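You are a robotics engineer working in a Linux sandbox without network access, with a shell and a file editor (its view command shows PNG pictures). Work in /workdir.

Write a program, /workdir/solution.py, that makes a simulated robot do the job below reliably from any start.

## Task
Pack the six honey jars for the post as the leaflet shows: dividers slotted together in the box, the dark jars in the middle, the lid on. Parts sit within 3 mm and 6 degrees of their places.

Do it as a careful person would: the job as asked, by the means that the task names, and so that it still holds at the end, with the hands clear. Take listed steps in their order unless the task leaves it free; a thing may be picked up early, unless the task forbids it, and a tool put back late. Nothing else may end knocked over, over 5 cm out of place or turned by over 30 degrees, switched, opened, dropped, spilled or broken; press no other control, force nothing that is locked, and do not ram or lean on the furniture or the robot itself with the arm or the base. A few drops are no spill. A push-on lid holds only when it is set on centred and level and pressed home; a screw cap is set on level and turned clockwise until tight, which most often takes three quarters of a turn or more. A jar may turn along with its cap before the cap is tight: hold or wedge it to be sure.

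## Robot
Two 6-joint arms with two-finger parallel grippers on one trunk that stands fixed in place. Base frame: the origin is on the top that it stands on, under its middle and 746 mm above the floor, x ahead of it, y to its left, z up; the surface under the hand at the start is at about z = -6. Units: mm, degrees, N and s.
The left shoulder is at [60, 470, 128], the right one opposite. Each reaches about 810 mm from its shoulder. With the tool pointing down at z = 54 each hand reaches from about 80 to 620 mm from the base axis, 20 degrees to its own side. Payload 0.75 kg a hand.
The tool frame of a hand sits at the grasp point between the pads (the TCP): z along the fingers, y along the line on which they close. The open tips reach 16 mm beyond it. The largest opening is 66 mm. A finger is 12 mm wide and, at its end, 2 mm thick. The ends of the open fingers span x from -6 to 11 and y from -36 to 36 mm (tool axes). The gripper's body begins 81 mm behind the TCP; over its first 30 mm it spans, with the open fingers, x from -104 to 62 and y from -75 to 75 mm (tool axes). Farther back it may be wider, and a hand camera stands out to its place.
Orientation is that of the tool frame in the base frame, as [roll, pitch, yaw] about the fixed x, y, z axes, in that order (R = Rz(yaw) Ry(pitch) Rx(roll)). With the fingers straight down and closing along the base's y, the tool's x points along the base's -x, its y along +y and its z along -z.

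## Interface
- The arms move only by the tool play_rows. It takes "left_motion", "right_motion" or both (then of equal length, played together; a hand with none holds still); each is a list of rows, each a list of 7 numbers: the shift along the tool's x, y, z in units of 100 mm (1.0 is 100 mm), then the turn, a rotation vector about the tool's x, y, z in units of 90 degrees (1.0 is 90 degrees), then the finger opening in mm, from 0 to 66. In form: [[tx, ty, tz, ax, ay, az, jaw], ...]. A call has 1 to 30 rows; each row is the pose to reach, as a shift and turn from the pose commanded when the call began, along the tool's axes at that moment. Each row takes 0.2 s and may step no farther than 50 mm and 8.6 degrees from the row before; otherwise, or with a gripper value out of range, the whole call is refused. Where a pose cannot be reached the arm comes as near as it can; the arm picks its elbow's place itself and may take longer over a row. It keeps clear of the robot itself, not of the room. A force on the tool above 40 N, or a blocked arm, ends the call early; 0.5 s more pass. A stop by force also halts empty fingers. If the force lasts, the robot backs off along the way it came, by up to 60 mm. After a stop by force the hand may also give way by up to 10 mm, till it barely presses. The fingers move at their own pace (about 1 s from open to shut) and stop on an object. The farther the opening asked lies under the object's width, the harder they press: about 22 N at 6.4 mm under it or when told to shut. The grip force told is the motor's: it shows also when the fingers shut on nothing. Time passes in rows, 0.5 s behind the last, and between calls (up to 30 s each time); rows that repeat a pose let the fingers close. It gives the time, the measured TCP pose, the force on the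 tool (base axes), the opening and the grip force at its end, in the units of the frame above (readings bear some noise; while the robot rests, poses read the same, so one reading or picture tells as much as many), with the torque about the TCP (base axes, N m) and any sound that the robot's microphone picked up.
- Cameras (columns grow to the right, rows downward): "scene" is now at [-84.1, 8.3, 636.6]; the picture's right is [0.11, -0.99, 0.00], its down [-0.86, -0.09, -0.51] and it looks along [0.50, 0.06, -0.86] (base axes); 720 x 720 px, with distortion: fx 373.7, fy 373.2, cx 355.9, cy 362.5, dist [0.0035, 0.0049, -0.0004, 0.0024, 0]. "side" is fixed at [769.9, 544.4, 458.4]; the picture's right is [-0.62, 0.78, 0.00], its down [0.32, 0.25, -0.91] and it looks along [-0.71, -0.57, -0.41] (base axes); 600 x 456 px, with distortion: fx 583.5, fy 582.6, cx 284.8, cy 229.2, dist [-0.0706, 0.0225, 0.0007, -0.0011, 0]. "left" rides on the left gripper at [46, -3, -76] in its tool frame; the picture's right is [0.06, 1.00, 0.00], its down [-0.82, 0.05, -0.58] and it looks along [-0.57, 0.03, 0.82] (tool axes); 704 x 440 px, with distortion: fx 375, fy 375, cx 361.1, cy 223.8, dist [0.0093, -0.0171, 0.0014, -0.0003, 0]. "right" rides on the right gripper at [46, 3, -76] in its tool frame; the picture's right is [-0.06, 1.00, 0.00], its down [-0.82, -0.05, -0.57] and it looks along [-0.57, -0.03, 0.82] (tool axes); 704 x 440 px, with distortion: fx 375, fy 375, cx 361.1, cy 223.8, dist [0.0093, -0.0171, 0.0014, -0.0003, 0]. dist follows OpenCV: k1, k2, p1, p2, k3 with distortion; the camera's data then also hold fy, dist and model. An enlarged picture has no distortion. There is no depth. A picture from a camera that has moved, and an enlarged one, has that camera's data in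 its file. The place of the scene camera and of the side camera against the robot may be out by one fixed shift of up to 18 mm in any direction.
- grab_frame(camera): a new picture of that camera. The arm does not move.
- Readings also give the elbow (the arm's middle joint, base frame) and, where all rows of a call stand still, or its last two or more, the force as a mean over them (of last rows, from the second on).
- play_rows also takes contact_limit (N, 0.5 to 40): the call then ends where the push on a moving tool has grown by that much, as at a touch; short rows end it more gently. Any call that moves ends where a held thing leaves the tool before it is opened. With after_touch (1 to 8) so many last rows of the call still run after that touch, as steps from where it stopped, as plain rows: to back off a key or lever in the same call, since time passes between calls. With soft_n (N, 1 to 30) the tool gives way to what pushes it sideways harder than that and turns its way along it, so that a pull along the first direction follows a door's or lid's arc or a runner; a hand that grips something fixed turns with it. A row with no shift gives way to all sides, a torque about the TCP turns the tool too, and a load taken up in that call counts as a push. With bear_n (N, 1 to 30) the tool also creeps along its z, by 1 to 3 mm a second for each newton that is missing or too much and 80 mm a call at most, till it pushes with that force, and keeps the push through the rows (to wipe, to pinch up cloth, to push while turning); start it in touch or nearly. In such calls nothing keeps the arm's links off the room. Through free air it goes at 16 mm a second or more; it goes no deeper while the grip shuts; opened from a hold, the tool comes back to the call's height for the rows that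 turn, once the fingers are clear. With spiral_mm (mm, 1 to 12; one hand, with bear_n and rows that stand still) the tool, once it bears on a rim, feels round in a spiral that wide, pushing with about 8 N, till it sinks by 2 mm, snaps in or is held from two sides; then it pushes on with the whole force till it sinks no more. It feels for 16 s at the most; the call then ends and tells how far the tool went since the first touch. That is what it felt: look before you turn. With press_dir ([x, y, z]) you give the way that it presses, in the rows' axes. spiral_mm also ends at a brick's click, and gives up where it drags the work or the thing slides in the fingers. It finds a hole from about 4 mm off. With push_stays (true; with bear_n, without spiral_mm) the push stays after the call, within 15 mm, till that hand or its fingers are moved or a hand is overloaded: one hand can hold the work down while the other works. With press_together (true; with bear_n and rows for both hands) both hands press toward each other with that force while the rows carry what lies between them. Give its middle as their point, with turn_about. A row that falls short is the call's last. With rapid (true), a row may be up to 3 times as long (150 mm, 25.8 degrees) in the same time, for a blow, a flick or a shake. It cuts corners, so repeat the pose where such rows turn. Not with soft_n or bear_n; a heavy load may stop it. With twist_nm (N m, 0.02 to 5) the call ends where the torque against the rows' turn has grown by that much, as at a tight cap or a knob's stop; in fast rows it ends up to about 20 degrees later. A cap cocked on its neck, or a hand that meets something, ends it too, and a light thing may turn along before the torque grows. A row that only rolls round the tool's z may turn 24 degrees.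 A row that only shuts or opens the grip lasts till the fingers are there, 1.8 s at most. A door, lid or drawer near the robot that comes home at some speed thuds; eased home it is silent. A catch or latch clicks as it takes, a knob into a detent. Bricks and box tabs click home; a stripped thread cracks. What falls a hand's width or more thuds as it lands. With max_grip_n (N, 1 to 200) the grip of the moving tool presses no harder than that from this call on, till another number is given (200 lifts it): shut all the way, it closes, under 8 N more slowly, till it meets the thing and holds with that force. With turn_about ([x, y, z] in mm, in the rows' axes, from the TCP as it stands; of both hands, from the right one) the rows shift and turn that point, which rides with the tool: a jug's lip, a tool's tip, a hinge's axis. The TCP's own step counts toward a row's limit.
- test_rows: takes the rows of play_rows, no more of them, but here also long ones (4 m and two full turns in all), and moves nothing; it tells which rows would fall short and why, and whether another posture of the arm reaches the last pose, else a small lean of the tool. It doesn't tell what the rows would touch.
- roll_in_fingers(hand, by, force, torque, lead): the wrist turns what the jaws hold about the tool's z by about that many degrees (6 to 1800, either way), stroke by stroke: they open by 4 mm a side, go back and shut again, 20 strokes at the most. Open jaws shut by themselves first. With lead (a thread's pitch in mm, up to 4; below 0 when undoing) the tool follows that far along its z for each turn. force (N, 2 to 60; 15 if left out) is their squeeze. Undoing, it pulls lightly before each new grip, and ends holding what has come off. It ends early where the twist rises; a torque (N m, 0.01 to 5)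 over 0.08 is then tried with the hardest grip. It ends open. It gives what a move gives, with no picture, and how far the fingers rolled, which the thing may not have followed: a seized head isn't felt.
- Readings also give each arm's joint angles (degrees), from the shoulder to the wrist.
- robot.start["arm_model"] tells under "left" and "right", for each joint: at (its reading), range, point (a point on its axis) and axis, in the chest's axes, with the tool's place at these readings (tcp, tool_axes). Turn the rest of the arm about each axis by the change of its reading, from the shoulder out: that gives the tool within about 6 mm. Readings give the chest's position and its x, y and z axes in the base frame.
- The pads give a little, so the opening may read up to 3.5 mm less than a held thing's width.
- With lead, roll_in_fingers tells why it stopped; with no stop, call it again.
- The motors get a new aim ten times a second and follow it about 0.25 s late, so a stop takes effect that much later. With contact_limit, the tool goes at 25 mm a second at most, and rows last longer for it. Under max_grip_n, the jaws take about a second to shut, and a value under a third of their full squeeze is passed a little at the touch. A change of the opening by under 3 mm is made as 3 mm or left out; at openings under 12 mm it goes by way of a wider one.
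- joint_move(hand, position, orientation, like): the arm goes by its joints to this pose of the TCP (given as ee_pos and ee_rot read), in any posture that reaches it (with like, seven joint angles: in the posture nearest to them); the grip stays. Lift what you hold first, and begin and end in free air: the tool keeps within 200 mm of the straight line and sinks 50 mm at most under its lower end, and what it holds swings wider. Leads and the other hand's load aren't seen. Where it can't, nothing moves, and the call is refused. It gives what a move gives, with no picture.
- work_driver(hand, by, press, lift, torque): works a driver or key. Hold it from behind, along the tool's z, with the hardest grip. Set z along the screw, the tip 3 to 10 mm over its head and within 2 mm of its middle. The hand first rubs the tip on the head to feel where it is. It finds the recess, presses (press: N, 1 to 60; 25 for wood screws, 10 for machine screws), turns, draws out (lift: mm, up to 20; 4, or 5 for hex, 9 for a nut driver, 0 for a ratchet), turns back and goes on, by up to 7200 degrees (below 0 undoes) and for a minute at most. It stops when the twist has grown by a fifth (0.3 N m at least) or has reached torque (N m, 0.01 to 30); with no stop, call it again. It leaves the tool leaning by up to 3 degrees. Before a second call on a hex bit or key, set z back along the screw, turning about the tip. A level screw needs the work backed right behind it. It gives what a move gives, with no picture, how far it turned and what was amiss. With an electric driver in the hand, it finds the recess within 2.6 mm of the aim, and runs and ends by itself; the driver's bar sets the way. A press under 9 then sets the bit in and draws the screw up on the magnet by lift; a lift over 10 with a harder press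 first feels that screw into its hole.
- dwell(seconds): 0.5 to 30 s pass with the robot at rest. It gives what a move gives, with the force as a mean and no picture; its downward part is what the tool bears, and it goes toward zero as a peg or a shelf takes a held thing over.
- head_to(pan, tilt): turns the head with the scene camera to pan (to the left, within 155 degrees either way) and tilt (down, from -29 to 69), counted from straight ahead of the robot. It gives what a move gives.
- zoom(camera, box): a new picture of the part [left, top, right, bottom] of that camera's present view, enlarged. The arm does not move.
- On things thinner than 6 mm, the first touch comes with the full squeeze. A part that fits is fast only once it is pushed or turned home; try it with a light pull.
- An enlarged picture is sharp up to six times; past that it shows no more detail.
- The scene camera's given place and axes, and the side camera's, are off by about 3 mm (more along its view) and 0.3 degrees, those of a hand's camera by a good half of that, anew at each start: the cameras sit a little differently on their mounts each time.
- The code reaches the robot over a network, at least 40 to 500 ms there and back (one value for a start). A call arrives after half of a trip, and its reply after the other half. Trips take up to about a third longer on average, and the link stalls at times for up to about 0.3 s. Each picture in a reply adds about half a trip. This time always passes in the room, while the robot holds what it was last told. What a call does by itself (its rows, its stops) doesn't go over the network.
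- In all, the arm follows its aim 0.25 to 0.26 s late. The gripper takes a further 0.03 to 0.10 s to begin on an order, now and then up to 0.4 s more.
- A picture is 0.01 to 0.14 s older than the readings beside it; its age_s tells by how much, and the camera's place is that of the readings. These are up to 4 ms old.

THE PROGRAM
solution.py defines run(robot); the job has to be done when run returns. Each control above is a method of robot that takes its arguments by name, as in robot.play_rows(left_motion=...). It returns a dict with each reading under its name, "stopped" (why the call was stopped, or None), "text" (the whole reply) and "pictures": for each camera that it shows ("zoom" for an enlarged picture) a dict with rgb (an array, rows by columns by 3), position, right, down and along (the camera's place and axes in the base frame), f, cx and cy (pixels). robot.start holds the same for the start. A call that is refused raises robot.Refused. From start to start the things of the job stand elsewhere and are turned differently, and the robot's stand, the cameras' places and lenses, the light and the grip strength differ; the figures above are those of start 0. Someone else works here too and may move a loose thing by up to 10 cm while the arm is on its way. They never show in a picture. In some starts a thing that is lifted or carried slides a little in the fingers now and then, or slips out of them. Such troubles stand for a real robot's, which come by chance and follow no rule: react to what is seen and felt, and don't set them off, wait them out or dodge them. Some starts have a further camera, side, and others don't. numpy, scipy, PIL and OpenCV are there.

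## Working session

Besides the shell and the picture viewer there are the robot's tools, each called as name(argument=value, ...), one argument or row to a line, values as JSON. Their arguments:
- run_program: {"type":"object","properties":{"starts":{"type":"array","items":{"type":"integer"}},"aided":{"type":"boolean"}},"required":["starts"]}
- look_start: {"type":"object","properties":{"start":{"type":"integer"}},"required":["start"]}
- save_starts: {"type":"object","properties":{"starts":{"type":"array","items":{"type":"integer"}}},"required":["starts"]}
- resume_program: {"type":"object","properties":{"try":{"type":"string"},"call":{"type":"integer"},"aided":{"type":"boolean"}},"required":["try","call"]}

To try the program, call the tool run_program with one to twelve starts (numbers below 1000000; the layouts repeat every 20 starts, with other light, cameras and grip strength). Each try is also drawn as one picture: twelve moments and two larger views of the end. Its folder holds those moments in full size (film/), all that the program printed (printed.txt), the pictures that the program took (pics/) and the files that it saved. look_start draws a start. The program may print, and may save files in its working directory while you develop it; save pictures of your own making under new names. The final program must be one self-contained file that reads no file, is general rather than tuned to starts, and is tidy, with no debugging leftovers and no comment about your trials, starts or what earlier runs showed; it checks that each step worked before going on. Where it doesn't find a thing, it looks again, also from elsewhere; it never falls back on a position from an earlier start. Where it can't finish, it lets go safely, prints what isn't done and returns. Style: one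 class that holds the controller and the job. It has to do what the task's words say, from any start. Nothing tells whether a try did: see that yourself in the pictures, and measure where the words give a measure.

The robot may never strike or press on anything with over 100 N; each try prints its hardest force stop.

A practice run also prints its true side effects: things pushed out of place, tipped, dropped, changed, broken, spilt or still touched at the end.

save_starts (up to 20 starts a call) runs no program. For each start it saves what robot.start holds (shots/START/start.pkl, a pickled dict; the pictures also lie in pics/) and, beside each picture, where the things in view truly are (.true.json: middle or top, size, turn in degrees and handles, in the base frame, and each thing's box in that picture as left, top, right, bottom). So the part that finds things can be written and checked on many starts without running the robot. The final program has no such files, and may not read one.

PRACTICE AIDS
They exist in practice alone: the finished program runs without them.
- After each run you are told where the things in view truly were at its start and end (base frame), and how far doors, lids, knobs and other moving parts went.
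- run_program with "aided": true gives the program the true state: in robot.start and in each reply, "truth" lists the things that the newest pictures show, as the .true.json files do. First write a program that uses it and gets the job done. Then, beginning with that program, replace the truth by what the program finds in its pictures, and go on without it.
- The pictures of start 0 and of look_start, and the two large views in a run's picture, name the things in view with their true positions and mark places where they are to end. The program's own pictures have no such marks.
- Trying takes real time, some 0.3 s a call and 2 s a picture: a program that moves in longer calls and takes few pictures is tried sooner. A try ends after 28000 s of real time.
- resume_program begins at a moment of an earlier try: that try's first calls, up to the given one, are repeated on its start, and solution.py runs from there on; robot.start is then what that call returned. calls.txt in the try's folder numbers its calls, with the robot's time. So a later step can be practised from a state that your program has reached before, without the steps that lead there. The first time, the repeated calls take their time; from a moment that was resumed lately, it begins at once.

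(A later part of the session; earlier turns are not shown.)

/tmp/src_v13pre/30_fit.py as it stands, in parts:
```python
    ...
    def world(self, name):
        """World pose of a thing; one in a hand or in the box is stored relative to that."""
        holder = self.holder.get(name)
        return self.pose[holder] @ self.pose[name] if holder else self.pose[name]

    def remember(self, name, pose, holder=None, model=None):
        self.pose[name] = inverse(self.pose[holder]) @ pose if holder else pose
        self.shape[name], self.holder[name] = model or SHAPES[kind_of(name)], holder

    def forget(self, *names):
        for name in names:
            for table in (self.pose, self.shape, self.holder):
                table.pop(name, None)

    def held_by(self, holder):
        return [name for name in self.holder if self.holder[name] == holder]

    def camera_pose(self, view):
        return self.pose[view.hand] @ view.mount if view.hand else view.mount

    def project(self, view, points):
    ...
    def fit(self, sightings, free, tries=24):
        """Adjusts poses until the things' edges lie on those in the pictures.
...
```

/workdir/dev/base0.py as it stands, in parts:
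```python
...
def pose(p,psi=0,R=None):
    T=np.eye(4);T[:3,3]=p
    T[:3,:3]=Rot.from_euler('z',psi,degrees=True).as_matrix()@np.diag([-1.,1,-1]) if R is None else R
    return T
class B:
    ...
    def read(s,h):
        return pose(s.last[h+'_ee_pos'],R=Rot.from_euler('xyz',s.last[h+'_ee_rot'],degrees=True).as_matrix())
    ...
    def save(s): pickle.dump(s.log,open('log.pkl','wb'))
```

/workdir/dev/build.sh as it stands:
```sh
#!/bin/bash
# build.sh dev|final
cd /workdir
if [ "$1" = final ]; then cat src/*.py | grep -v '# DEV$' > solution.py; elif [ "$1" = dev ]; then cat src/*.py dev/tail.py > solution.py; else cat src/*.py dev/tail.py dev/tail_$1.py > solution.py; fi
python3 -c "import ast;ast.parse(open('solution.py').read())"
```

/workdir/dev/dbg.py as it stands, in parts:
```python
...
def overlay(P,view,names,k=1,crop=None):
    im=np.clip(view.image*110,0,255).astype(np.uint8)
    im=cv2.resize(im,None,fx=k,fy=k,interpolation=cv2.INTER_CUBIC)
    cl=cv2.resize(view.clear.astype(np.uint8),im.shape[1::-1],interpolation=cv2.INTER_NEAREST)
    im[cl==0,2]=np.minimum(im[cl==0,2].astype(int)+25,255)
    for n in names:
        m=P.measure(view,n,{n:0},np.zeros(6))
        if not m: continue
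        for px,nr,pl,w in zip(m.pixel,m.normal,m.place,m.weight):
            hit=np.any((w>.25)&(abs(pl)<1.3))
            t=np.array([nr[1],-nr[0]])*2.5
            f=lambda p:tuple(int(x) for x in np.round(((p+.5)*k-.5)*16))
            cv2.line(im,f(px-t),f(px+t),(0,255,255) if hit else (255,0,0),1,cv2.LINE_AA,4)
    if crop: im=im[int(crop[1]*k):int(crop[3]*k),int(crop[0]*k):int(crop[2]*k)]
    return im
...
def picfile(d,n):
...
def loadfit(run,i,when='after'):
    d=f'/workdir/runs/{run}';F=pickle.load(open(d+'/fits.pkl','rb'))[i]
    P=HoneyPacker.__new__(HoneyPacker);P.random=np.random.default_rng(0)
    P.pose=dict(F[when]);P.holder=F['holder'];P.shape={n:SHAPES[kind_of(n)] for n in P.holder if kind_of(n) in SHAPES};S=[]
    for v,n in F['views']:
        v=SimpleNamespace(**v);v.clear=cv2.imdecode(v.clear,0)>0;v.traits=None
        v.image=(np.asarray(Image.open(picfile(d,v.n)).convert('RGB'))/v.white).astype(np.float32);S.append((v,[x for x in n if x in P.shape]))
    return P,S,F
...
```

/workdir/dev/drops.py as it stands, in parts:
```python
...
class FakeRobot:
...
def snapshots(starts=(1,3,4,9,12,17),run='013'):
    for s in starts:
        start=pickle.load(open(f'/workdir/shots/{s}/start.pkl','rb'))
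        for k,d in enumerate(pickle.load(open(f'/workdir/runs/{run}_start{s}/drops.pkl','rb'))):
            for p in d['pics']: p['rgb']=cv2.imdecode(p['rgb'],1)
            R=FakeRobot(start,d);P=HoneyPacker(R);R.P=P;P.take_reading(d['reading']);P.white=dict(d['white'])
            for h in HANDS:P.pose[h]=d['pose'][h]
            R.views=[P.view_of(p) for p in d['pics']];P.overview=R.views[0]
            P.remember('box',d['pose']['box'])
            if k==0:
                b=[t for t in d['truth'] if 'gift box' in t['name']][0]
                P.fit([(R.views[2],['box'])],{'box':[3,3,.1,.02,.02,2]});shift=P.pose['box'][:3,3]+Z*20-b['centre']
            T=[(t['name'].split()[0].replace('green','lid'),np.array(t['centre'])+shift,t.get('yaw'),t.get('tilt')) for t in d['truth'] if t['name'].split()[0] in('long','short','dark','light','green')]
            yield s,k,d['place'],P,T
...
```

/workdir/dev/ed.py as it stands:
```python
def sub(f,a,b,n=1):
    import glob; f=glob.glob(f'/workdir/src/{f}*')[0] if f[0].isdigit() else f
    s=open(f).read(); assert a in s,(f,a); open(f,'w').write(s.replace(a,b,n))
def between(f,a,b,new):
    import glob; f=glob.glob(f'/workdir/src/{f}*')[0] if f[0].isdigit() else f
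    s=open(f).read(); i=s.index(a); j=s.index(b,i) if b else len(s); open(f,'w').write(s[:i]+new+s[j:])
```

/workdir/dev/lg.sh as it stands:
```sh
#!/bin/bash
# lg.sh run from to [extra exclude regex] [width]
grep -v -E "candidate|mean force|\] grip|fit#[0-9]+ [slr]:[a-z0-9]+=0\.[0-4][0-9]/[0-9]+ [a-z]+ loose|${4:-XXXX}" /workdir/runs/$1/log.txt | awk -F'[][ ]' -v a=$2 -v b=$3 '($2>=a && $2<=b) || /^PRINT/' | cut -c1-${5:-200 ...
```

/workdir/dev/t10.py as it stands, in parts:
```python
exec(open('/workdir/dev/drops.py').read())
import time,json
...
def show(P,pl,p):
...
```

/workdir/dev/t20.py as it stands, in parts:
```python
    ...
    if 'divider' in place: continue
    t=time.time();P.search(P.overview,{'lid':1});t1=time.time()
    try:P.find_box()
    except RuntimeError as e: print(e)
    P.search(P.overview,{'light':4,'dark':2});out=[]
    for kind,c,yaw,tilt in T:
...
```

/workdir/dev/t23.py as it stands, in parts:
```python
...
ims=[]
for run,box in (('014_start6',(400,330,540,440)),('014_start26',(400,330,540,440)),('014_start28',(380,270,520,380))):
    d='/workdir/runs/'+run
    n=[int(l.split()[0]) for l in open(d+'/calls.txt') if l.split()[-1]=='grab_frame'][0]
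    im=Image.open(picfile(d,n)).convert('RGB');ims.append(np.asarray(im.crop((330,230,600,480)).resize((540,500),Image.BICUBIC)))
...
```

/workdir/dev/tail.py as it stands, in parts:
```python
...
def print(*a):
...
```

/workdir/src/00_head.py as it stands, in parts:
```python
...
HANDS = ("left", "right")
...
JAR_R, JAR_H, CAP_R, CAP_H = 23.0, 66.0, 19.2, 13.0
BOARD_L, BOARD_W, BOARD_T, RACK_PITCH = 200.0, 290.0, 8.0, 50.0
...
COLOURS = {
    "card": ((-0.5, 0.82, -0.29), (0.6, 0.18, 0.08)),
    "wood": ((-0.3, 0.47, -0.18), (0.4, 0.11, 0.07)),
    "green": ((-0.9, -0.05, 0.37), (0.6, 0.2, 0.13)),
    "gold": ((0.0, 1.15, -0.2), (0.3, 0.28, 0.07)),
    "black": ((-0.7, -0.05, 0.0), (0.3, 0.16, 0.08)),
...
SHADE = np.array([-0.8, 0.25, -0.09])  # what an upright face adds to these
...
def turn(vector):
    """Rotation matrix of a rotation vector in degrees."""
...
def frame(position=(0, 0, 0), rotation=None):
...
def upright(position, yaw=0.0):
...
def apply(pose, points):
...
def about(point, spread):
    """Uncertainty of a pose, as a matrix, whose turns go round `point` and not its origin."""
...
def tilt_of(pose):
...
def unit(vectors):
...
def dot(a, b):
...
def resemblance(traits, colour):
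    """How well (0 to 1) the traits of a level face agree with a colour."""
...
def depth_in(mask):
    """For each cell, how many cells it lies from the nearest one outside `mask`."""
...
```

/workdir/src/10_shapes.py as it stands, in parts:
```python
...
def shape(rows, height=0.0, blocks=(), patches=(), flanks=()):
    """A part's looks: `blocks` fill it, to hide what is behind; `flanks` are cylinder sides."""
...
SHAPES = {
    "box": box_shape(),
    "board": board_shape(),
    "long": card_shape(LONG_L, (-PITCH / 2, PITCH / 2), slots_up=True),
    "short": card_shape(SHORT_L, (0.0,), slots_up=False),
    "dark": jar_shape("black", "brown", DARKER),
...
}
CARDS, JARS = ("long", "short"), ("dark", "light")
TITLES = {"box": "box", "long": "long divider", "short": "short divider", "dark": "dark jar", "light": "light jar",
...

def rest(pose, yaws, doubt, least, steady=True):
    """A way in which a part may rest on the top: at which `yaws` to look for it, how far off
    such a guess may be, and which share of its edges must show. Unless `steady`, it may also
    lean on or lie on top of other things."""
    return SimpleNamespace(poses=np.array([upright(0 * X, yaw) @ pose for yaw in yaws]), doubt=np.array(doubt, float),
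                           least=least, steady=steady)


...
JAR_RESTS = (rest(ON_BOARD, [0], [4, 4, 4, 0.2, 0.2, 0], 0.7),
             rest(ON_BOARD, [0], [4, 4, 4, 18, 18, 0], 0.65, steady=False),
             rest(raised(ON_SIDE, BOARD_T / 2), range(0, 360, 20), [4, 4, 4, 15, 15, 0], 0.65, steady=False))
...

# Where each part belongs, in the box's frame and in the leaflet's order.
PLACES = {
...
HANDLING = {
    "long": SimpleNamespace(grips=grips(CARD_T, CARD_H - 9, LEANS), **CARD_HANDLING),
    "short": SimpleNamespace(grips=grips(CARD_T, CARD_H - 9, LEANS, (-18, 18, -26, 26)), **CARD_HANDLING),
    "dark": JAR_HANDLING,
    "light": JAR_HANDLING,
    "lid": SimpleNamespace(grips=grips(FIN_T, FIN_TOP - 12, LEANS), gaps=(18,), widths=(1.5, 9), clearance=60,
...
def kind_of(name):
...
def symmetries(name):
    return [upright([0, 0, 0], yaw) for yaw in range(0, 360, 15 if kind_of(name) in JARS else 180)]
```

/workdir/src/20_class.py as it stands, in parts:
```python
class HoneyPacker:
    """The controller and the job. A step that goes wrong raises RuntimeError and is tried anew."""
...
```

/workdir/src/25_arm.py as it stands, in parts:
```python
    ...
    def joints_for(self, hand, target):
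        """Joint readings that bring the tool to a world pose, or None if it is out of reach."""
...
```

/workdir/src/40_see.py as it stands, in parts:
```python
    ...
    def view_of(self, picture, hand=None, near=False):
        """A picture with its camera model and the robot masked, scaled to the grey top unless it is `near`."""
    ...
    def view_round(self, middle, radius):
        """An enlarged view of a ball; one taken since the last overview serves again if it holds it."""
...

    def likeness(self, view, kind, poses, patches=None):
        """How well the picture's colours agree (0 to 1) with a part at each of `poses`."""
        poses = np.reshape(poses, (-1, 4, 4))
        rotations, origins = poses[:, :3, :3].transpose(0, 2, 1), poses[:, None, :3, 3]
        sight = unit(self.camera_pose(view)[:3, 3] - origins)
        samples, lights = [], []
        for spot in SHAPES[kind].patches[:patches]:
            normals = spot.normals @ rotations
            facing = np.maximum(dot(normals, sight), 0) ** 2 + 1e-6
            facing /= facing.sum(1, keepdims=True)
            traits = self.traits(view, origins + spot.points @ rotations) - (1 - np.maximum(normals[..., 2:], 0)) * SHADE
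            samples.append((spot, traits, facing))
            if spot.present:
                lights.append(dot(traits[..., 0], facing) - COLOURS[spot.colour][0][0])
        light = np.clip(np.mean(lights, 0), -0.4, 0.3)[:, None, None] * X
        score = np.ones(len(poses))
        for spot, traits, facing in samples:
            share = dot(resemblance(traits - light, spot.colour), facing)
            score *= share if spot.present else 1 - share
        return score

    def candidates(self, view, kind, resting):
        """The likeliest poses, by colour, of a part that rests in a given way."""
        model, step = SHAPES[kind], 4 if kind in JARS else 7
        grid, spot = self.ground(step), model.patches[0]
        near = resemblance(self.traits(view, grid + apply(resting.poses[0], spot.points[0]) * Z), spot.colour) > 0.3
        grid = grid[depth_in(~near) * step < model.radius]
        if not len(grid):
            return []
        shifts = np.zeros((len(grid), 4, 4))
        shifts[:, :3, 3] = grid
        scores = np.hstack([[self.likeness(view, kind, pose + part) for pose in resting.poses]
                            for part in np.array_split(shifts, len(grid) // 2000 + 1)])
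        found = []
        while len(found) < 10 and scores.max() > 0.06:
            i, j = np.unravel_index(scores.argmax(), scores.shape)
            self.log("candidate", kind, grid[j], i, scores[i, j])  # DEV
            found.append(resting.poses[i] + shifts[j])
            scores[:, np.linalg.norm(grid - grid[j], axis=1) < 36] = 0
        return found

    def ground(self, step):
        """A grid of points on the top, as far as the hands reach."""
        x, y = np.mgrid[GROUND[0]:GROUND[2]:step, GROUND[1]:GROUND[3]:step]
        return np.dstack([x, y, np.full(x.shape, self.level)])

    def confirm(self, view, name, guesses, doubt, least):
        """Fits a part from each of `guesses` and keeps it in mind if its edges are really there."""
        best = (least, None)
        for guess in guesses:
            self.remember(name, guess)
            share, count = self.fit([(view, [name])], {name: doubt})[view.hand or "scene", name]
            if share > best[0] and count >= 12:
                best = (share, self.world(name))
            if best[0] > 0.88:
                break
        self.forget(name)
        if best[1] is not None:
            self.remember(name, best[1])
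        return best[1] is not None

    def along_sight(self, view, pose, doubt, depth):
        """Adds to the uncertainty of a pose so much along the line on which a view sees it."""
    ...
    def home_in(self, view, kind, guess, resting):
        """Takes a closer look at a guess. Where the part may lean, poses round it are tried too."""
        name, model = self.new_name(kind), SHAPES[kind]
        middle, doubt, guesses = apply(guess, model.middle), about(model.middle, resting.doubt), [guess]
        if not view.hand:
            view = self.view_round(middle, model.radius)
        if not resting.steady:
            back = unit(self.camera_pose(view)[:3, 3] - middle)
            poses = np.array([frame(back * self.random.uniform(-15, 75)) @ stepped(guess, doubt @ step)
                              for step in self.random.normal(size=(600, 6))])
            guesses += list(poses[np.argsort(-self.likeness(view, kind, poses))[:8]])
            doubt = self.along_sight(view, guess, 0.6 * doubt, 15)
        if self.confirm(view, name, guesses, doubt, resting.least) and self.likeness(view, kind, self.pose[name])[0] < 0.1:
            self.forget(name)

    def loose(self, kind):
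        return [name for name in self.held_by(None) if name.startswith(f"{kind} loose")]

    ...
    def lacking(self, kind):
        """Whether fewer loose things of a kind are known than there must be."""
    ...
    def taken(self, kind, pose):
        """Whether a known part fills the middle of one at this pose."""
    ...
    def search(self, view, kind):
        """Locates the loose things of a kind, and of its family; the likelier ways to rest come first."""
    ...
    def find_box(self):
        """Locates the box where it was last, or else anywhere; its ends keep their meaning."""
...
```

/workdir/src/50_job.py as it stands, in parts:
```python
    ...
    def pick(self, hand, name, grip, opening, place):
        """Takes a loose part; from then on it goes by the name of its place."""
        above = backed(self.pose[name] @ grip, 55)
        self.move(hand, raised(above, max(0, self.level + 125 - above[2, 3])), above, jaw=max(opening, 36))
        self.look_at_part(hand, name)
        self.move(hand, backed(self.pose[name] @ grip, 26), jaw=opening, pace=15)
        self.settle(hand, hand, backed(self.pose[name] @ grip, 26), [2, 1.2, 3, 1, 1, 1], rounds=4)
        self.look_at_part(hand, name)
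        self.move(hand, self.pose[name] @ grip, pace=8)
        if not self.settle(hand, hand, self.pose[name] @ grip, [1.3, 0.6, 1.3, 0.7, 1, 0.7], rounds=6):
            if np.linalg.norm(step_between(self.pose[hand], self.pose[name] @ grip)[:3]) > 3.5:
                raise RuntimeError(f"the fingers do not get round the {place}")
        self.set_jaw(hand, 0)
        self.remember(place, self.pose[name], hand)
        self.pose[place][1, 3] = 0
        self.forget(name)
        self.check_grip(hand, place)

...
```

View /workdir/pics/m1.png

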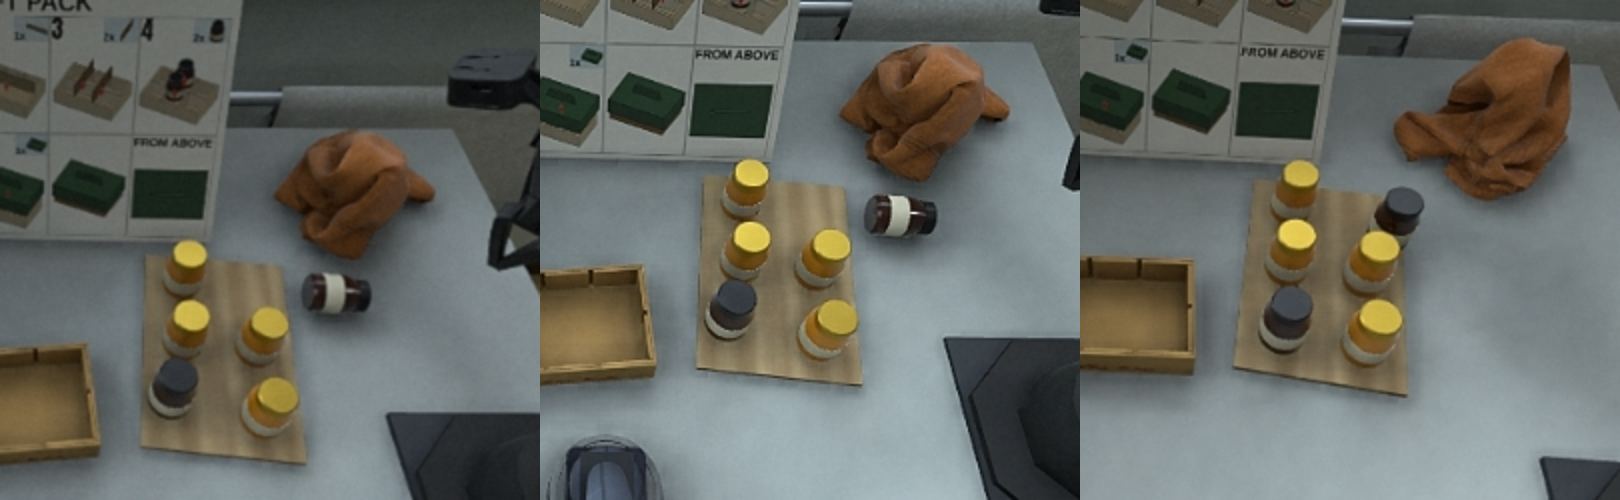

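```bash
cd /workdir; cat dev/util.py; cat >> dev/drops.py <<'EOF'
def replay(run,after=0):
    """Packer at the first survey of a run that begins after call `after`."""
    import json
    d='/workdir/runs/'+run;s=int(run.split('start')[1])
    calls=[(int(l.split()[0]),l.split()[-1]) for l in open(d+'/calls.txt') if l.split()[0].isdigit()]
    pics=[]
    for n,c in calls:
        if n<=after: continue
        if not pics and not (c=='grab_frame' and 'scene' in picfile(d,n)): continue
        if pics and c!='zoom': break
        f=picfile(d,n);p=json.load(open(f[:-4]+'.json'));p['rgb']=np.asarray(Image.open(f).convert('RGB'));pics.append(p);last=n
        if len(pics)==1: first=n
    F=[f for f in pickle.load(open(d+'/fits.pkl','rb')) if first<=f['views'][0][0]['n']<=last][-1]
    start=pickle.load(open(f'/workdir/shots/{s%20}/start.pkl','rb'))
    R=FakeRobot(start,dict(pics=pics));P=HoneyPacker(R);R.P=P
    for h in HANDS: P.pose[h]=F['after'][h];P.arm[h].joints=P.joints_for(h,P.pose[h])
    R.views=[P.view_of(p) for p in pics];P.overview=R.views[0]
    for n,h in F['holder'].items():
        if n=='box' or h=='box': P.pose[n],P.holder[n],P.shape[n]=F['after'][n],h,SHAPES[kind_of(n)]
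    P.level=P.pose['box'][2,3]
    return P
EOF
cat > dev/t24.py <<'EOF'
exec(open('/workdir/dev/drops.py').read())
ims=[]
for run,c in (('014_start6',(320,-335)),('014_start26',(312,-355))):
    P=replay(run)
    C=P.candidates(P.overview,'dark',JAR_RESTS[2])
    print([(apply(g,Z*33)[:2].round(),round(P.likeness(P.overview,'dark',g)[0],2)) for g in C])
    for g in C:
        if np.linalg.norm(apply(g,Z*33)[:2]-c)<40:
            v=P.view_round(apply(g,Z*33),40);print(g[:3,2])
            P.remember('dark x',g);u=P.project(v,apply(g,Z*33));crop=np.r_[u-100,u+100].clip(0);ims.append(overlay(P,v,['dark x'],2,crop))
            for k in range(3):
                print(P.fit([(v,['dark x'])],{'dark x':P.along_sight(v,g,about(Z*33,[4,4,4,15,15,0])*.6,15)}),P.likeness(v,'dark',P.pose['dark x']),apply(P.pose['dark x'],Z*33))
            ims.append(overlay(P,v,['dark x'],2,crop));P.forget('dark x')
Image.fromarray(np.hstack([cv2.resize(i,(380,380)) for i in ims])).save('/workdir/pics/m1.png')
EOF
python3 dev/t24.py | sed 's/array//g; s/np.float64//g'
```

```text
import json,numpy as np,cv2,pickle
from PIL import Image
def loadpic(f):
    p=json.load(open(f.replace('.png','.json')))
    p={k:(np.array(v) if isinstance(v,list) else v) for k,v in p.items()}
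    p['rgb']=np.asarray(Image.open(f).convert('RGB'))
    return p
[(([ 324., -328.]), (0.86)), (([ 180., -108.]), (0.35)), (([ 656., -304.]), (0.28)), (([ 640., -244.]), (0.22)), (([508., 140.]), (0.2)), (([ 580., -392.]), (0.2)), (([ 532., -188.]), (0.2)), (([ 532., -140.]), (0.2)), (([ 580., -292.]), (0.19)), (([ 656., -340.]), (0.19))]
[ 0.17 -0.98  0.  ]Traceback (most recent call last):
  File "/workdir/dev/t24.py", line 10, in <module>
    P.remember('dark x',g);u=P.project(v,apply(g,Z*33));crop=np.r_[u-100,u+100].clip(0);ims.append(overlay(P,v,['dark x'],2,crop))
                                                                                                   ~~~~~~~^^^^^^^^^^^^^^^^^^^^^^^
  File "<string>", line 13, in overlay
  File "sol", line 809, in measure
    return sqrt(add.reduce(s, axis=axis, keepdims=keepdims))
                ~~~~~~~~~~^^^^^^^^^^^^^^^^^^^^^^^^^^^^^^^^^
numpy.exceptions.AxisError: axis 1 is out of bounds for array of dimension 1
```

```bash
cd /workdir; sed -i 's/{n:0},np.zeros(6))/{n:0},np.zeros((6,6)))/' dev/dbg.py; python3 dev/t24.py | sed 's/array//g; s/np.float64//g' | cut -c1-150
```

```text
[(([ 324., -328.]), (0.86)), (([ 180., -108.]), (0.35)), (([ 656., -304.]), (0.28)), (([ 640., -244.]), (0.22)), (([508., 140.]), (0.2)), (([ 580., -3
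[ 0.17 -0.98  0.  ]Traceback (most recent call last):
  File "/workdir/dev/t24.py", line 10, in <module>
    P.remember('dark x',g);u=P.project(v,apply(g,Z*33));crop=np.r_[u-100,u+100].clip(0);ims.append(overlay(P,v,['dark x'],2,crop))
                                                                                                   ~~~~~~~^^^^^^^^^^^^^^^^^^^^^^^
  File "<string>", line 20, in overlay
ValueError: The truth value of an array with more than one element is ambiguous. Use a.any() or a.all()
```

```bash
cd /workdir; sed -i 's/    if crop: im=/    if crop is not None: im=/' dev/dbg.py; python3 dev/t24.py | sed 's/array//g; s/np.float64//g' | cut -c1-150
```

```text
[(([ 324., -328.]), (0.86)), (([ 180., -108.]), (0.35)), (([ 656., -304.]), (0.28)), (([ 640., -244.]), (0.22)), (([508., 140.]), (0.2)), (([ 580., -3
[ 0.17 -0.98  0.  ]
{('scene', 'dark x'): ((0.4875), 39)} [0.35] [ 320.75 -334.27   22.76]
{('scene', 'dark x'): ((0.9259259259259259), 75)} [0.45] [ 317.76 -333.61   21.63]
{('scene', 'dark x'): ((0.9135802469135802), 74)} [0.45] [ 317.29 -333.16   22.38]
[(([ 312., -348.]), (0.77)), (([ 168., -132.]), (0.32)), (([ 644., -324.]), (0.28)), (([ 568., -416.]), (0.24)), (([504., 120.]), (0.22)), (([400.,  5
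[ 0.17 -0.98  0.  ]
{('scene', 'dark x'): ((0.9259259259259259), 75)} [0.5] [ 308.62 -351.81   20.21]
{('scene', 'dark x'): ((0.9259259259259259), 75)} [0.5] [ 307.84 -351.04   21.42]
{('scene', 'dark x'): ((0.9259259259259259), 75)} [0.5] [ 307.76 -350.96   21.55]
```

View /workdir/pics/m1.png

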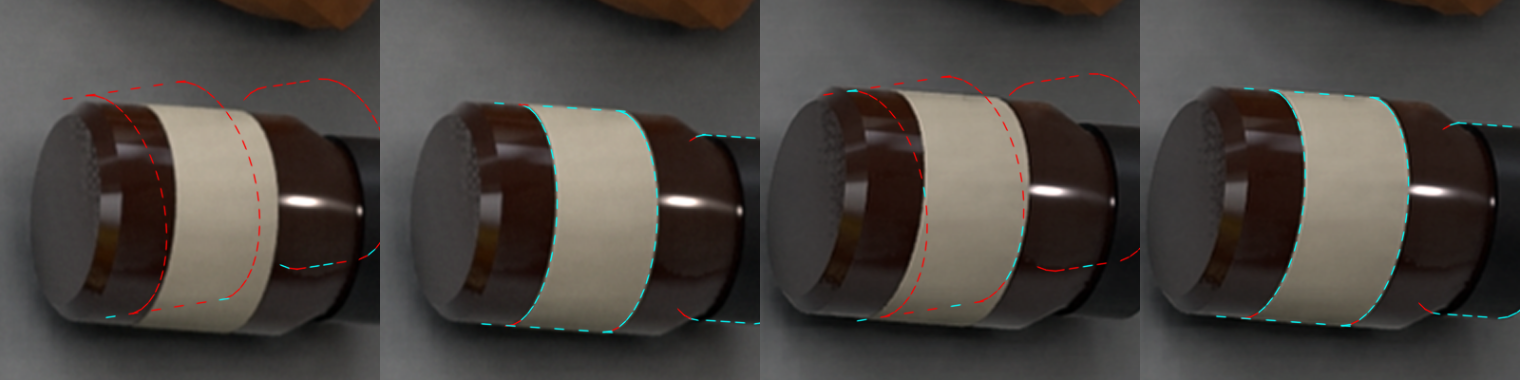

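```bash
cd /workdir; python3 - <<'EOF'
exec(open('/workdir/dev/ed.py').read())
sub('10','CARDS, JARS = ("long", "short"), ("dark", "light")','CARDS, JARS = ("long", "short"), ("light", "dark")')
between('10','def rest(pose','# Where each part belongs','''def spun(pose, step, span=360):
    return [upright(0 * X, yaw) @ pose for yaw in range(0, span, step)]


def rest(poses, doubt, least, steady=True):
    """A way in which a part may rest on the top: in which `poses` to look for it, how far off
    such a guess may be, and which share of its edges must show. Unless `steady`, it may also
    lean on or lie on top of other things."""
    return SimpleNamespace(poses=np.array(poses), doubt=np.array(doubt, float), least=least, steady=steady)


def jar_tipped(angle, height):
    return frame(Z * height, turn(-Y * angle)) @ frame(-Z * JAR_H / 2)


ON_BOARD, ON_SIDE = frame(Z * BOARD_T), jar_tipped(90, JAR_R)
JAR_RESTS = (rest([ON_BOARD], [4, 4, 4, 0.2, 0.2, 0], 0.72),
             rest([jar_tipped(0, 37), *spun(jar_tipped(25, 42), 60), *spun(jar_tipped(55, 40), 40),
                   *spun(jar_tipped(90, 27), 24)], [4, 4, 4, 15, 15, 0], 0.72, steady=False))
RESTS = {
    "box": (rest(spun(frame(), 10, 180), [7, 7, 9, 0.3, 0.3, 5], 0.5),),
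    "board": (rest(spun(frame(), 6, 180), [8, 8, 1, 0.2, 0.2, 4], 0.45),),
    "dark": JAR_RESTS,
    "light": JAR_RESTS,
    "lid": (rest(spun(ON_BOARD, 10, 180), [7, 7, 7, 1, 1, 5], 0.8),
            rest(spun(ON_BOARD, 10, 180), [7, 7, 7, 12, 10, 8], 0.65, steady=False)),
}

''')
sub('10','''    return [upright([0, 0, 0], yaw) for yaw in range(0, 360, 15 if kind_of(name) in JARS else 180)]''','''    return spun(frame(), 15 if kind_of(name) in JARS else 180)''')
between('40','    def likeness(self','    def ground(self','''    def likeness(self, view, kind, poses, patches=None):
        """How well the picture's colours agree (0 to 1) with a part at each of `poses`."""
        poses, eye = np.reshape(poses, (-1, 4, 4)), self.camera_pose(view)[:3, 3]
        rotations, origins = poses[:, :3, :3].transpose(0, 2, 1), poses[:, None, :3, 3]
        jars = np.reshape([apply(self.world(name), Z * 42) - eye for name in self.shape if kind_of(name) in JARS], (-1, 3))
        samples, lights = [], []
        for spot in SHAPES[kind].patches[:patches]:
            points, normals = origins + spot.points @ rotations, spot.normals @ rotations
            facing = np.maximum(dot(normals, unit(eye - origins)), 0) ** 2 + 1e-6
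            facing /= facing.sum(1, keepdims=True)
            traits = self.traits(view, points) - (1 - np.maximum(normals[..., 2:], 0)) * SHADE
            far = dot(points - eye, points - eye)[..., None]
            hidden = (far > dot(jars, jars)) & (dot(jars, jars) - ((points - eye) @ jars.T) ** 2 / far < 28 ** 2)
            samples.append((spot, traits, facing, hidden.any(2)))
            if spot.present:
                lights.append(dot(traits[..., 0], facing) - COLOURS[spot.colour][0][0])
        light = np.clip(np.mean(lights, 0), -0.4, 0.3)[:, None, None] * X
        score = np.ones(len(poses))
        for spot, traits, facing, hidden in samples:
            share = dot(np.where(hidden, 0.55, resemblance(traits - light, spot.colour)), facing)
            score *= share if spot.present else 1 - share
        return score

    def candidates(self, view, kind, resting):
        """The likeliest poses, by colour, of a part that rests in a given way."""
        model, step = SHAPES[kind], 4 if kind in JARS else 7
        grid, spot = self.ground(step), model.patches[0]
        near = resemblance(self.traits(view, grid + apply(resting.poses[0], model.middle)), spot.colour) > 0.3
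        grid = grid[depth_in(~near) * step < model.radius]
        if not len(grid):
            return []
        shifts = np.zeros((len(grid), 4, 4))
        shifts[:, :3, 3] = grid
        scores = np.hstack([[self.likeness(view, kind, pose + part) for pose in resting.poses]
                            for part in np.array_split(shifts, len(grid) // 2000 + 1)])
        found = []
        while len(found) < 8 and scores.max() > 0.08:
            i, j = np.unravel_index(scores.argmax(), scores.shape)
            self.log("candidate", kind, grid[j], i, scores[i, j])  # DEV
            found.append(resting.poses[i] + shifts[j])
            scores[:, np.linalg.norm(grid - grid[j], axis=1) < 30] = 0
        return found

''')
between('40','    def confirm(self','''        self.forget(name)
        if best[1]''','''    def confirm(self, view, name, guesses, doubt, least, passes=1):
        """Fits a part from each of `guesses` and keeps it in mind if its edges are really there."""
        best = (least, None)
        for guess in guesses:
            self.remember(name, guess)
            for _ in range(passes):
                share, count = self.fit([(view, [name])], {name: doubt})[view.hand or "scene", name]
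                if share < 0.3:
                    break
            if share > best[0] and count >= 15:
                best = (share, self.pose[name])
            if best[0] > 0.88:
                break
''')
between('40','''        if self.confirm(view, name, guesses, doubt, resting.least)''','''    def loose(self''','''        if self.confirm(view, name, guesses, doubt, resting.least, passes=2 if resting.steady else 3):
            if self.likeness(view, kind, self.pose[name])[0] < 0.1:
                self.forget(name)

''')
sub('/workdir/dev/t20.py',"{'lid':1}","'lid'");sub('/workdir/dev/t20.py',"{'light':4,'dark':2}","'light'")
sub('/workdir/dev/t20.py',"""    try:P.find_box()
    except RuntimeError as e: print(e)
""","")
EOF
cat > dev/t24.py <<'EOF'
exec(open('/workdir/dev/drops.py').read())
import time
for a in sys.argv[1:]:
    run,_,n=a.partition(':');P=replay(run,int(n or 0));t=time.time()
    for k in('lid','long','light'):P.search(P.overview,k)
    print(a,f'{time.time()-t:.0f}s z{P.robot.nz}',[k for k in HANDLING if P.lacking(k)],[(n,P.pose[n][:3,3].round(),round(tilt_of(P.pose[n]))) for n in P.held_by(None) if tilt_of(P.pose[n])>2])
EOF
export OMP_NUM_THREADS=1 OPENBLAS_NUM_THREADS=1; python3 dev/t24.py 014_start6 014_start26 014_start28 014_start27; python3 dev/t20.py 1 3 4 > /tmp/a.txt & python3 dev/t20.py 9 12 17 > /tmp/b.txt; wait; cat /tmp/a.txt /tmp/b.txt | tr -s ' '| grep -v '\[\] \[\]'
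```

```text
014_start6 25s z8 [] [('dark loose 1', array([ 319., -300.,   23.]), 91)]
014_start26 23s z6 [] [('dark loose 1', array([ 310., -318.,   22.]), 91)]
014_start28 8s z4 [] []
014_start27 7s z4 [] []
1 5 1.1 3.9s z4 ['MISS light [274. -1. 25.] 90'] []
1 6 1.2 4.4s z4 ['MISS light [274. -1. 25.] 90'] []
1 7 3.3 3.0s z7 ['lid 1.2 16/16', 'MISS light [274. -1. 25.] 90'] [('FALSE', 'light loose 3', array([ 320., -302., 14.]))]
3 4 1.2 3.0s z4 ['light 6.9 90/92'] []
3 5 1.3 4.1s z4 ['light 1.0 49/49', 'MISS light [213. -11. 26.] 90'] []
3 6 1.2 4.5s z4 ['light 0.7 49/49', 'MISS light [213. -11. 26.] 90'] []
3 7 3.3 3.5s z9 ['lid 1.1 12/12', 'light 1.8 49/49', 'MISS light [213. -11. 26.] 90'] []
4 3 1.2 17.1s z6 ['dark 1.8 49/49'] []
4 4 1.1 16.2s z6 ['dark 1.5 49/49'] []
4 5 1.0 14.9s z6 ['dark 1.7 49/49'] []
4 6 1.0 14.7s z5 ['dark 1.3 49/49'] []
4 7 1.0 16.4s z6 ['light 2.7 85/86', 'dark 1.9 90/90'] []
4 8 3.4 16.6s z14 ['lid 0.8 13/13', 'light 2.8 85/86', 'light 5.3 0/0', 'dark 1.9 90/90'] []
9 3 1.4 17.0s z6 ['light 5.2 0/0', 'light 6.4 0/0', 'dark 2.4 90/90'] []
9 4 1.3 17.5s z6 ['light 6.2 0/0', 'dark 1.4 90/90', 'dark 5.3 90/91'] []
9 5 1.4 21.5s z9 ['MISS light [120. 5. 30.] 90', 'light 6.7 0/0', 'dark 1.4 90/90', 'dark 3.7 90/91'] []
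9 6 1.4 20.4s z12 ['MISS light [120. 5. 30.] 90', 'light 2.2 90/90', 'light 5.8 0/0', 'dark 1.2 90/90', 'dark 6.2 90/91'] []
9 7 1.2 19.5s z12 ['MISS light [120. 5. 30.] 90', 'light 2.5 90/90', 'light 6.5 0/0', 'dark 1.4 90/90', 'dark 5.5 90/91'] []
9 8 3.8 18.1s z16 ['lid 1.4 12/11', 'MISS light [120. 5. 30.] 90', 'MISS light [250. 39. 26.] 90', 'light 6.2 0/0', 'dark 1.4 90/90', 'dark 6.0 90/91'] []
12 5 1.0 3.1s z5 ['light 4.2 86/87'] []
12 6 1.1 3.2s z6 ['light 5.6 90/92', 'light 6.1 90/92'] []
12 7 1.2 3.3s z6 ['light 4.2 90/92', 'light 5.8 90/92'] []
17 3 1.1 15.5s z6 ['dark 3.5 90/90'] []
17 4 1.1 14.9s z6 ['dark 3.2 90/90', 'dark 6.4 90/91'] []
17 5 1.1 14.4s z4 ['light 5.4 0/0', 'dark 3.1 90/90', 'dark 6.1 90/91'] []
17 6 1.0 15.0s z4 ['light 5.3 0/0', 'dark 3.1 90/90', 'dark 8.5 90/91'] []
17 7 1.1 16.4s z5 ['dark 0.6 90/90', 'dark 10.3 90/92'] []
17 8 4.6 16.7s z13 ['lid 0.6 20/20', 'light 5.6 0/0', 'dark 0.6 90/90', 'dark 7.4 90/91'] []
```

```bash
cd /workdir; cat > dev/t25.py <<'EOF'
exec(open('/workdir/dev/drops.py').read())
ims=[]
for s,k,place,P,T in snapshots([1,9]):
    if (s,k) not in((1,7),(9,5)):continue
    P.search(P.overview,'lid')
    if s==9: HoneyPacker.log=lambda s,*a:print(*a) if a[1]=='light' and abs(a[2][1])<60 else 0
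    P.search(P.overview,'light')
    if s==1:
        n='light loose 3';v=P.view_round(P.pose[n][:3,3],40);print(P.likeness(v,'light',P.pose[n]),tilt_of(P.pose[n]),[(t[0],t[1].round()) for t in T if t[0] in JARS])
    else:
        n='light x';P.remember(n,upright([120,5,7],-85)@ON_SIDE);v=P.view_round(P.pose[n][:3,3],40)
        for _ in range(3):print(P.fit([(v,[n])],{n:[4,4,4,8,8,0]}),P.likeness(v,'light',P.pose[n]),P.taken('light',P.pose[n]))
    u=P.project(v,apply(P.pose[n],Z*33));ims.append(cv2.resize(overlay(P,v,[n],1,np.r_[u-150,u+150].clip(0)),(400,400)))
Image.fromarray(np.hstack(ims)).save('/workdir/pics/m1.png')
EOF
python3 dev/t25.py | tr -s ' '
```

```text
[0.2] 36.952997083343746 [('light', array([274., -1., 25.])), ('light', array([ 246., -219., 39.])), ('light', array([ 360., -194., 39.])), ('light', array([ 287., -282., 39.])), ('dark', array([ 238., -114., 31.])), ('dark', array([ 378., -301., 39.]))]
candidate light [124. 4. 0.] 27 0.5450130113426777
candidate light [72. 52. 0.] 24 0.20569608580495627
candidate light [108. -24. 0.] 9 0.1551290037578455
{('scene', 'light x'): (np.float64(0.8191489361702128), 77)} [0.21] True
{('scene', 'light x'): (np.float64(0.8297872340425532), 78)} [0.21] True
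{('scene', 'light x'): (np.float64(0.851063829787234), 80)} [0.21] True
```

View /workdir/pics/m1.png

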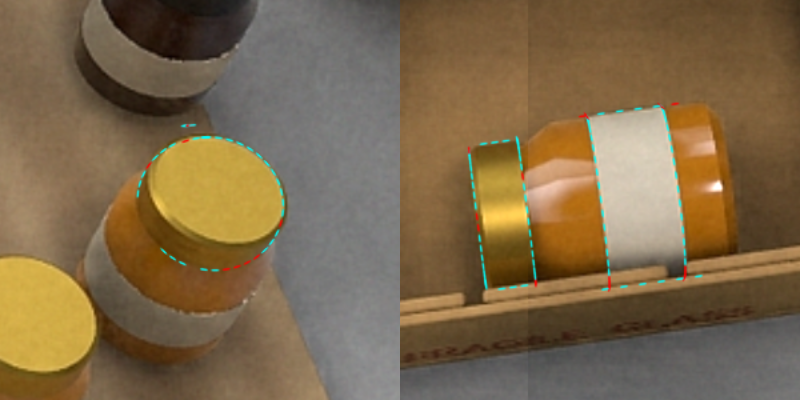

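```bash
cd /workdir; python3 - <<'EOF'
exec(open('/workdir/dev/ed.py').read())
sub('40','doubt, least, passes=1):','doubt, least, passes=1, samples=12):')
sub('40','count >= 15','count >= samples')
sub('40','passes=2 if resting.steady else 3):','passes=2 if resting.steady else 3, samples=36):')
EOF
dev/lg.sh 014_start26 168 215 "truth|fit#.* s:" 170 | tr -s ' ' | head -50; dev/build.sh drop
```

```text
[171 272] ===== dark jar 2
[171 272] plan dark jar 2 86.45 26.71 9.75 right False 58.40 55.00 [ 7.41 0. 63.36] [ -3.7 7.74 133.91 42.17 61.63 -113.86] [114.16 25.53 106.26 -28.73 96.67 -26.86]
[172 291] joints [ 1. 1. 1. 1. -1. -1.] [-0.13 -0.06 0.03 0.19 0.08 -0.23] [ 0.02 0.06 -0.03 0.02 0.09 0.03] 128.74
[173 291] fit#636 r:bo=0.50/2 r:shdi2=0.36/4 r:lodi=0.41/7 r:lilo0=0.97/95 r:lilo0=0.98/48 r:lilo1=0.93/89 r:lilo2=0.91/60 r:lilo3=0.33/4 r:dalo0=0.94/83 right[ 4.3 -4.5 
[174 294] joints [ 1. 1. 1. 1. -1. -1.] [ 0.05 -0.14 0.15 0.04 0.11 0.1 ] [-0.02 0.04 -0.02 0.06 0.1 -0.03] 131.92
[174 294] settle [-0.28 1.1 0.31 -0.11 -0.07 0.07]
[175 294] fit#637 r:lilo0=0.80/37 r:lilo0=0.95/41 r:lilo1=0.89/68 r:lilo2=0.84/38 r:lilo3=0.29/2 r:dalo0=0.93/78 right[ 0.2 0.1 0.2 -0.1 -0. -0. ] dark loose 0[ 0.1 -0.1 
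[176 296] joints [ 1. 1. 1. 1. -1. -1.] [-0.01 -0.15 0.28 0.21 -0.12 -0.04] [-0. 0. 0.02 0.07 0.13 -0.01] 133.95
[176 296] settle [-0. 0.82 0.41 0.1 -0.14 0.14]
[177 298] joints [ 1. 0. 0. -1. 0. 1.] [ 0.12 -0.02 -0. -0.16 0.03 0.16] [-0. -0.04 0.09 0.12 0.09 -0.02] 133.95
[177 298] settle [ 0.03 0.66 0.1 0.15 -0.22 -0.02]
[178 299] joints [0. 0. 0. 0. 1. 0.] [-0.04 0.03 -0.03 0.07 0.05 -0.14] [ 0.03 -0.03 0.08 0.07 0.09 0.02] 133.98
[178 299] settle [ 0.13 -0.07 0.02 0.31 -0.25 -0.09]
[180 303] joints [ 0. -1. -1. -1. 1. 1.] [-0.02 0.1 -0.16 0.13 0.23 -0.13] [ 0.02 -0.03 0.08 0.07 0.09 0.02] 133.21
[182 310] joints [ 1. 1. -1. -1. 1. 1.] [ 0.01 0.06 -0.23 -0.26 0.36 0.01] [ 0.02 -0.03 0.08 0.07 0.09 0.02] 100.22
[183 313] joints [-1. 1. 1. 1. -1. 1.] [ 0.02 -0.06 0.12 -0.01 0.1 0.39] [ 0.02 -0.02 0.02 0. 0.18 0.02] 105.49
[183 313] settle [-0.72 0.31 0.34 -0.26 0.14 -0.23]
[184 316] joints [ 1. 1. 1. 1. -1. 1.] [-0.1 0.21 0.07 -0.05 -0.34 -0.19] [ 0.03 -0.03 0.05 -0. 0.19 0.12] 106.12
[185 316] joints [0. 0. 0. 0. 0. 0.] [ 0.02 0. 0.01 -0.02 -0. 0.06] [ 0.03 -0.03 0.05 -0. 0.19 0.12] 106.12
[187 320] joints [ 0. -1. -1. -1. 1. -1.] [-0. 0.22 0.05 -0.02 -0.06 0. ] [ 0.03 -0.03 0.05 -0. 0.19 0.12] 105.08
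[188 322] joints [-1. -1. -1. -1. 1. -1.] [ 0. 0.15 -0.02 -0.02 -0.16 0.11] [ 0.03 -0.03 0.05 -0. 0.19 0.12] 102.51
[190 328] joints [-1. -1. -1. 1. -1. -1.] [ 0. 0.13 0.05 0.03 0.05 -0.25] [ 0.03 0.01 0.04 -0.01 0.14 0.14] 120.75
[193 328] in box dark jar 1 dark [-0.26 -0.38 2.21 -0.65 -0.24 -0. ] 0.75
[195 328] ===== dark jar 2
[195 328] plan dark jar 2 1.02 0.05 0.98 right True 58.40 0.00 [ 1.5 0. 68. ] [ 93.52 -4.16 127.4 0.35 57.5 2.57] [74.47 39.55 60.78 0.23 80.54 24.09]
[196 336] joints [ 1. 1. -1. 1. -1. 1.] [-0.19 0.1 -0.31 -0.06 0.03 -0.34] [0.03 0.04 0.05 0. 0.15 0.07] 121.50
[197 336] fit#650 r:bo=1.00/71 r:shdi2=0.90/9 r:shdi1=1.00/17 r:lodi=1.00/2 r:daja1=0.88/44 r:dalo0=0.89/66 r:lilo2=0.90/9 r:lilo3=0.97/31 right[ 0.6 -0.3 -1.3 -0.3 0.2 0
[198 339] joints [-1. 1. 1. -1. -1. -1.] [ 0.1 -0.2 0.19 0.26 -0.38 -0.07] [-0.02 0.06 -0.03 -0.01 0.15 -0.01] 125.35
[198 339] settle [-0.2 1.28 -0.23 -0.27 -0.36 -0.03]
[199 340] joints [ 0. -1. 0. 1. -1. -1.] [ 0.03 -0.08 -0.05 0.15 0.07 -0.18] [ 0. 0.01 0.02 0.05 0.05 -0.03] 125.40
[199 340] settle [ 0.1 0.67 -0.4 -0.05 -0.23 -0.15]
[200 340] fit#651 r:bo=1.00/49 r:shdi1=1.00/16 r:lodi=1.00/1 r:daja1=0.63/12 r:dalo0=0.94/72 r:lilo3=0.95/21 right[-0.1 0.4 -0. 0.1 0.1 0.1] dark loose 0[ 0.2 0. -0.9 0.1
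[201 343] joints [-1. 1. 1. 1. -1. -1.] [-0.04 0.09 0.04 0.03 -0.09 -0.21] [ 0. -0.01 0.02 0.09 0.06 -0.08] 128.32
[201 343] settle [ 0.06 -0.1 0.55 -0.03 0.06 -0.14]
[203 347] joints [ 0. -1. -1. 0. 1. 0.] [-0.01 -0.26 0.02 0.02 0.02 -0.07] [-0.01 0.01 0.03 0.09 0.04 -0.12] 126.27
[205 353] joints [-1. -1. 1. -1. -1. 1.] [ 0.07 1.35 -0.62 0.11 0.1 0.22] [-0.01 0.01 0.03 0.09 0.04 -0.12] 48.06
[207 353] settle [-0.72 0.84 -8.21 -0.2 0.35 -0.25]
[208 355] joints [1. 1. 0. 0. 0. 1.] [-0.07 -0.17 -0.04 -0. 0.2 0.22] [ 0.01 0.11 -0.07 0.11 0.06 -0.06] 48.10
[208 355] settle [ 0.02 -0.75 1.25 0.14 -0.4 -0.35]
[209 358] joints [-1. -1. 1. -1. -1. 1.] [-0.04 -0.39 0.41 0.03 -0.27 0.13] [-0.01 0.06 -0.07 0.11 0.06 -0.01] 55.78
[211 358] settle [ 1.32 0.04 -1.72 0.45 -0.71 -0.18]
[212 360] joints [-1. 1. 0. 0. -1. 1.] [ 0.05 -0.2 -0.1 -0.11 0.26 -0.01] [-0.02 -0.04 0.03 0.11 -0.02 0.03] 55.89
[212 360] settle [-0.73 -0.41 2.41 0.14 -0.31 0.03]
[213 362] joints [ 0. -1. 0. 0. 1. 0.] [ 0. -0.12 0.04 -0.18 -0.37 0.01] [-0. -0.09 0.03 0.1 0.05 0.02] 55.84
[213 362] settle [ 1.71 -0.17 0.92 0.19 -0.85 0.04]
[214 363] joints [ 0. 0. 0. -1. -1. 0.] [-0. 0.01 -0.05 -0. 0.04 -0.01] [-0. -0.12 0.03 0.1 -0.04 0.02] 55.89
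[214 363] settle [-0.06 -0.05 1.11 0.2 -0.45 0.03]
[214 363] miss [ 0.67 0.32 38.89 -0.03 0.07 -0.03] [0.2, 2.0, -1.2]
[215 364] joints [0. 1. 0. 0. 0. 0.] [-0.01 0.03 0.02 -0.01 0.14 -0. ] [-0. -0.11 0.03 0.09 -0.03 0.02] 55.87
PRINT The jars are packed and the lid is on.
```

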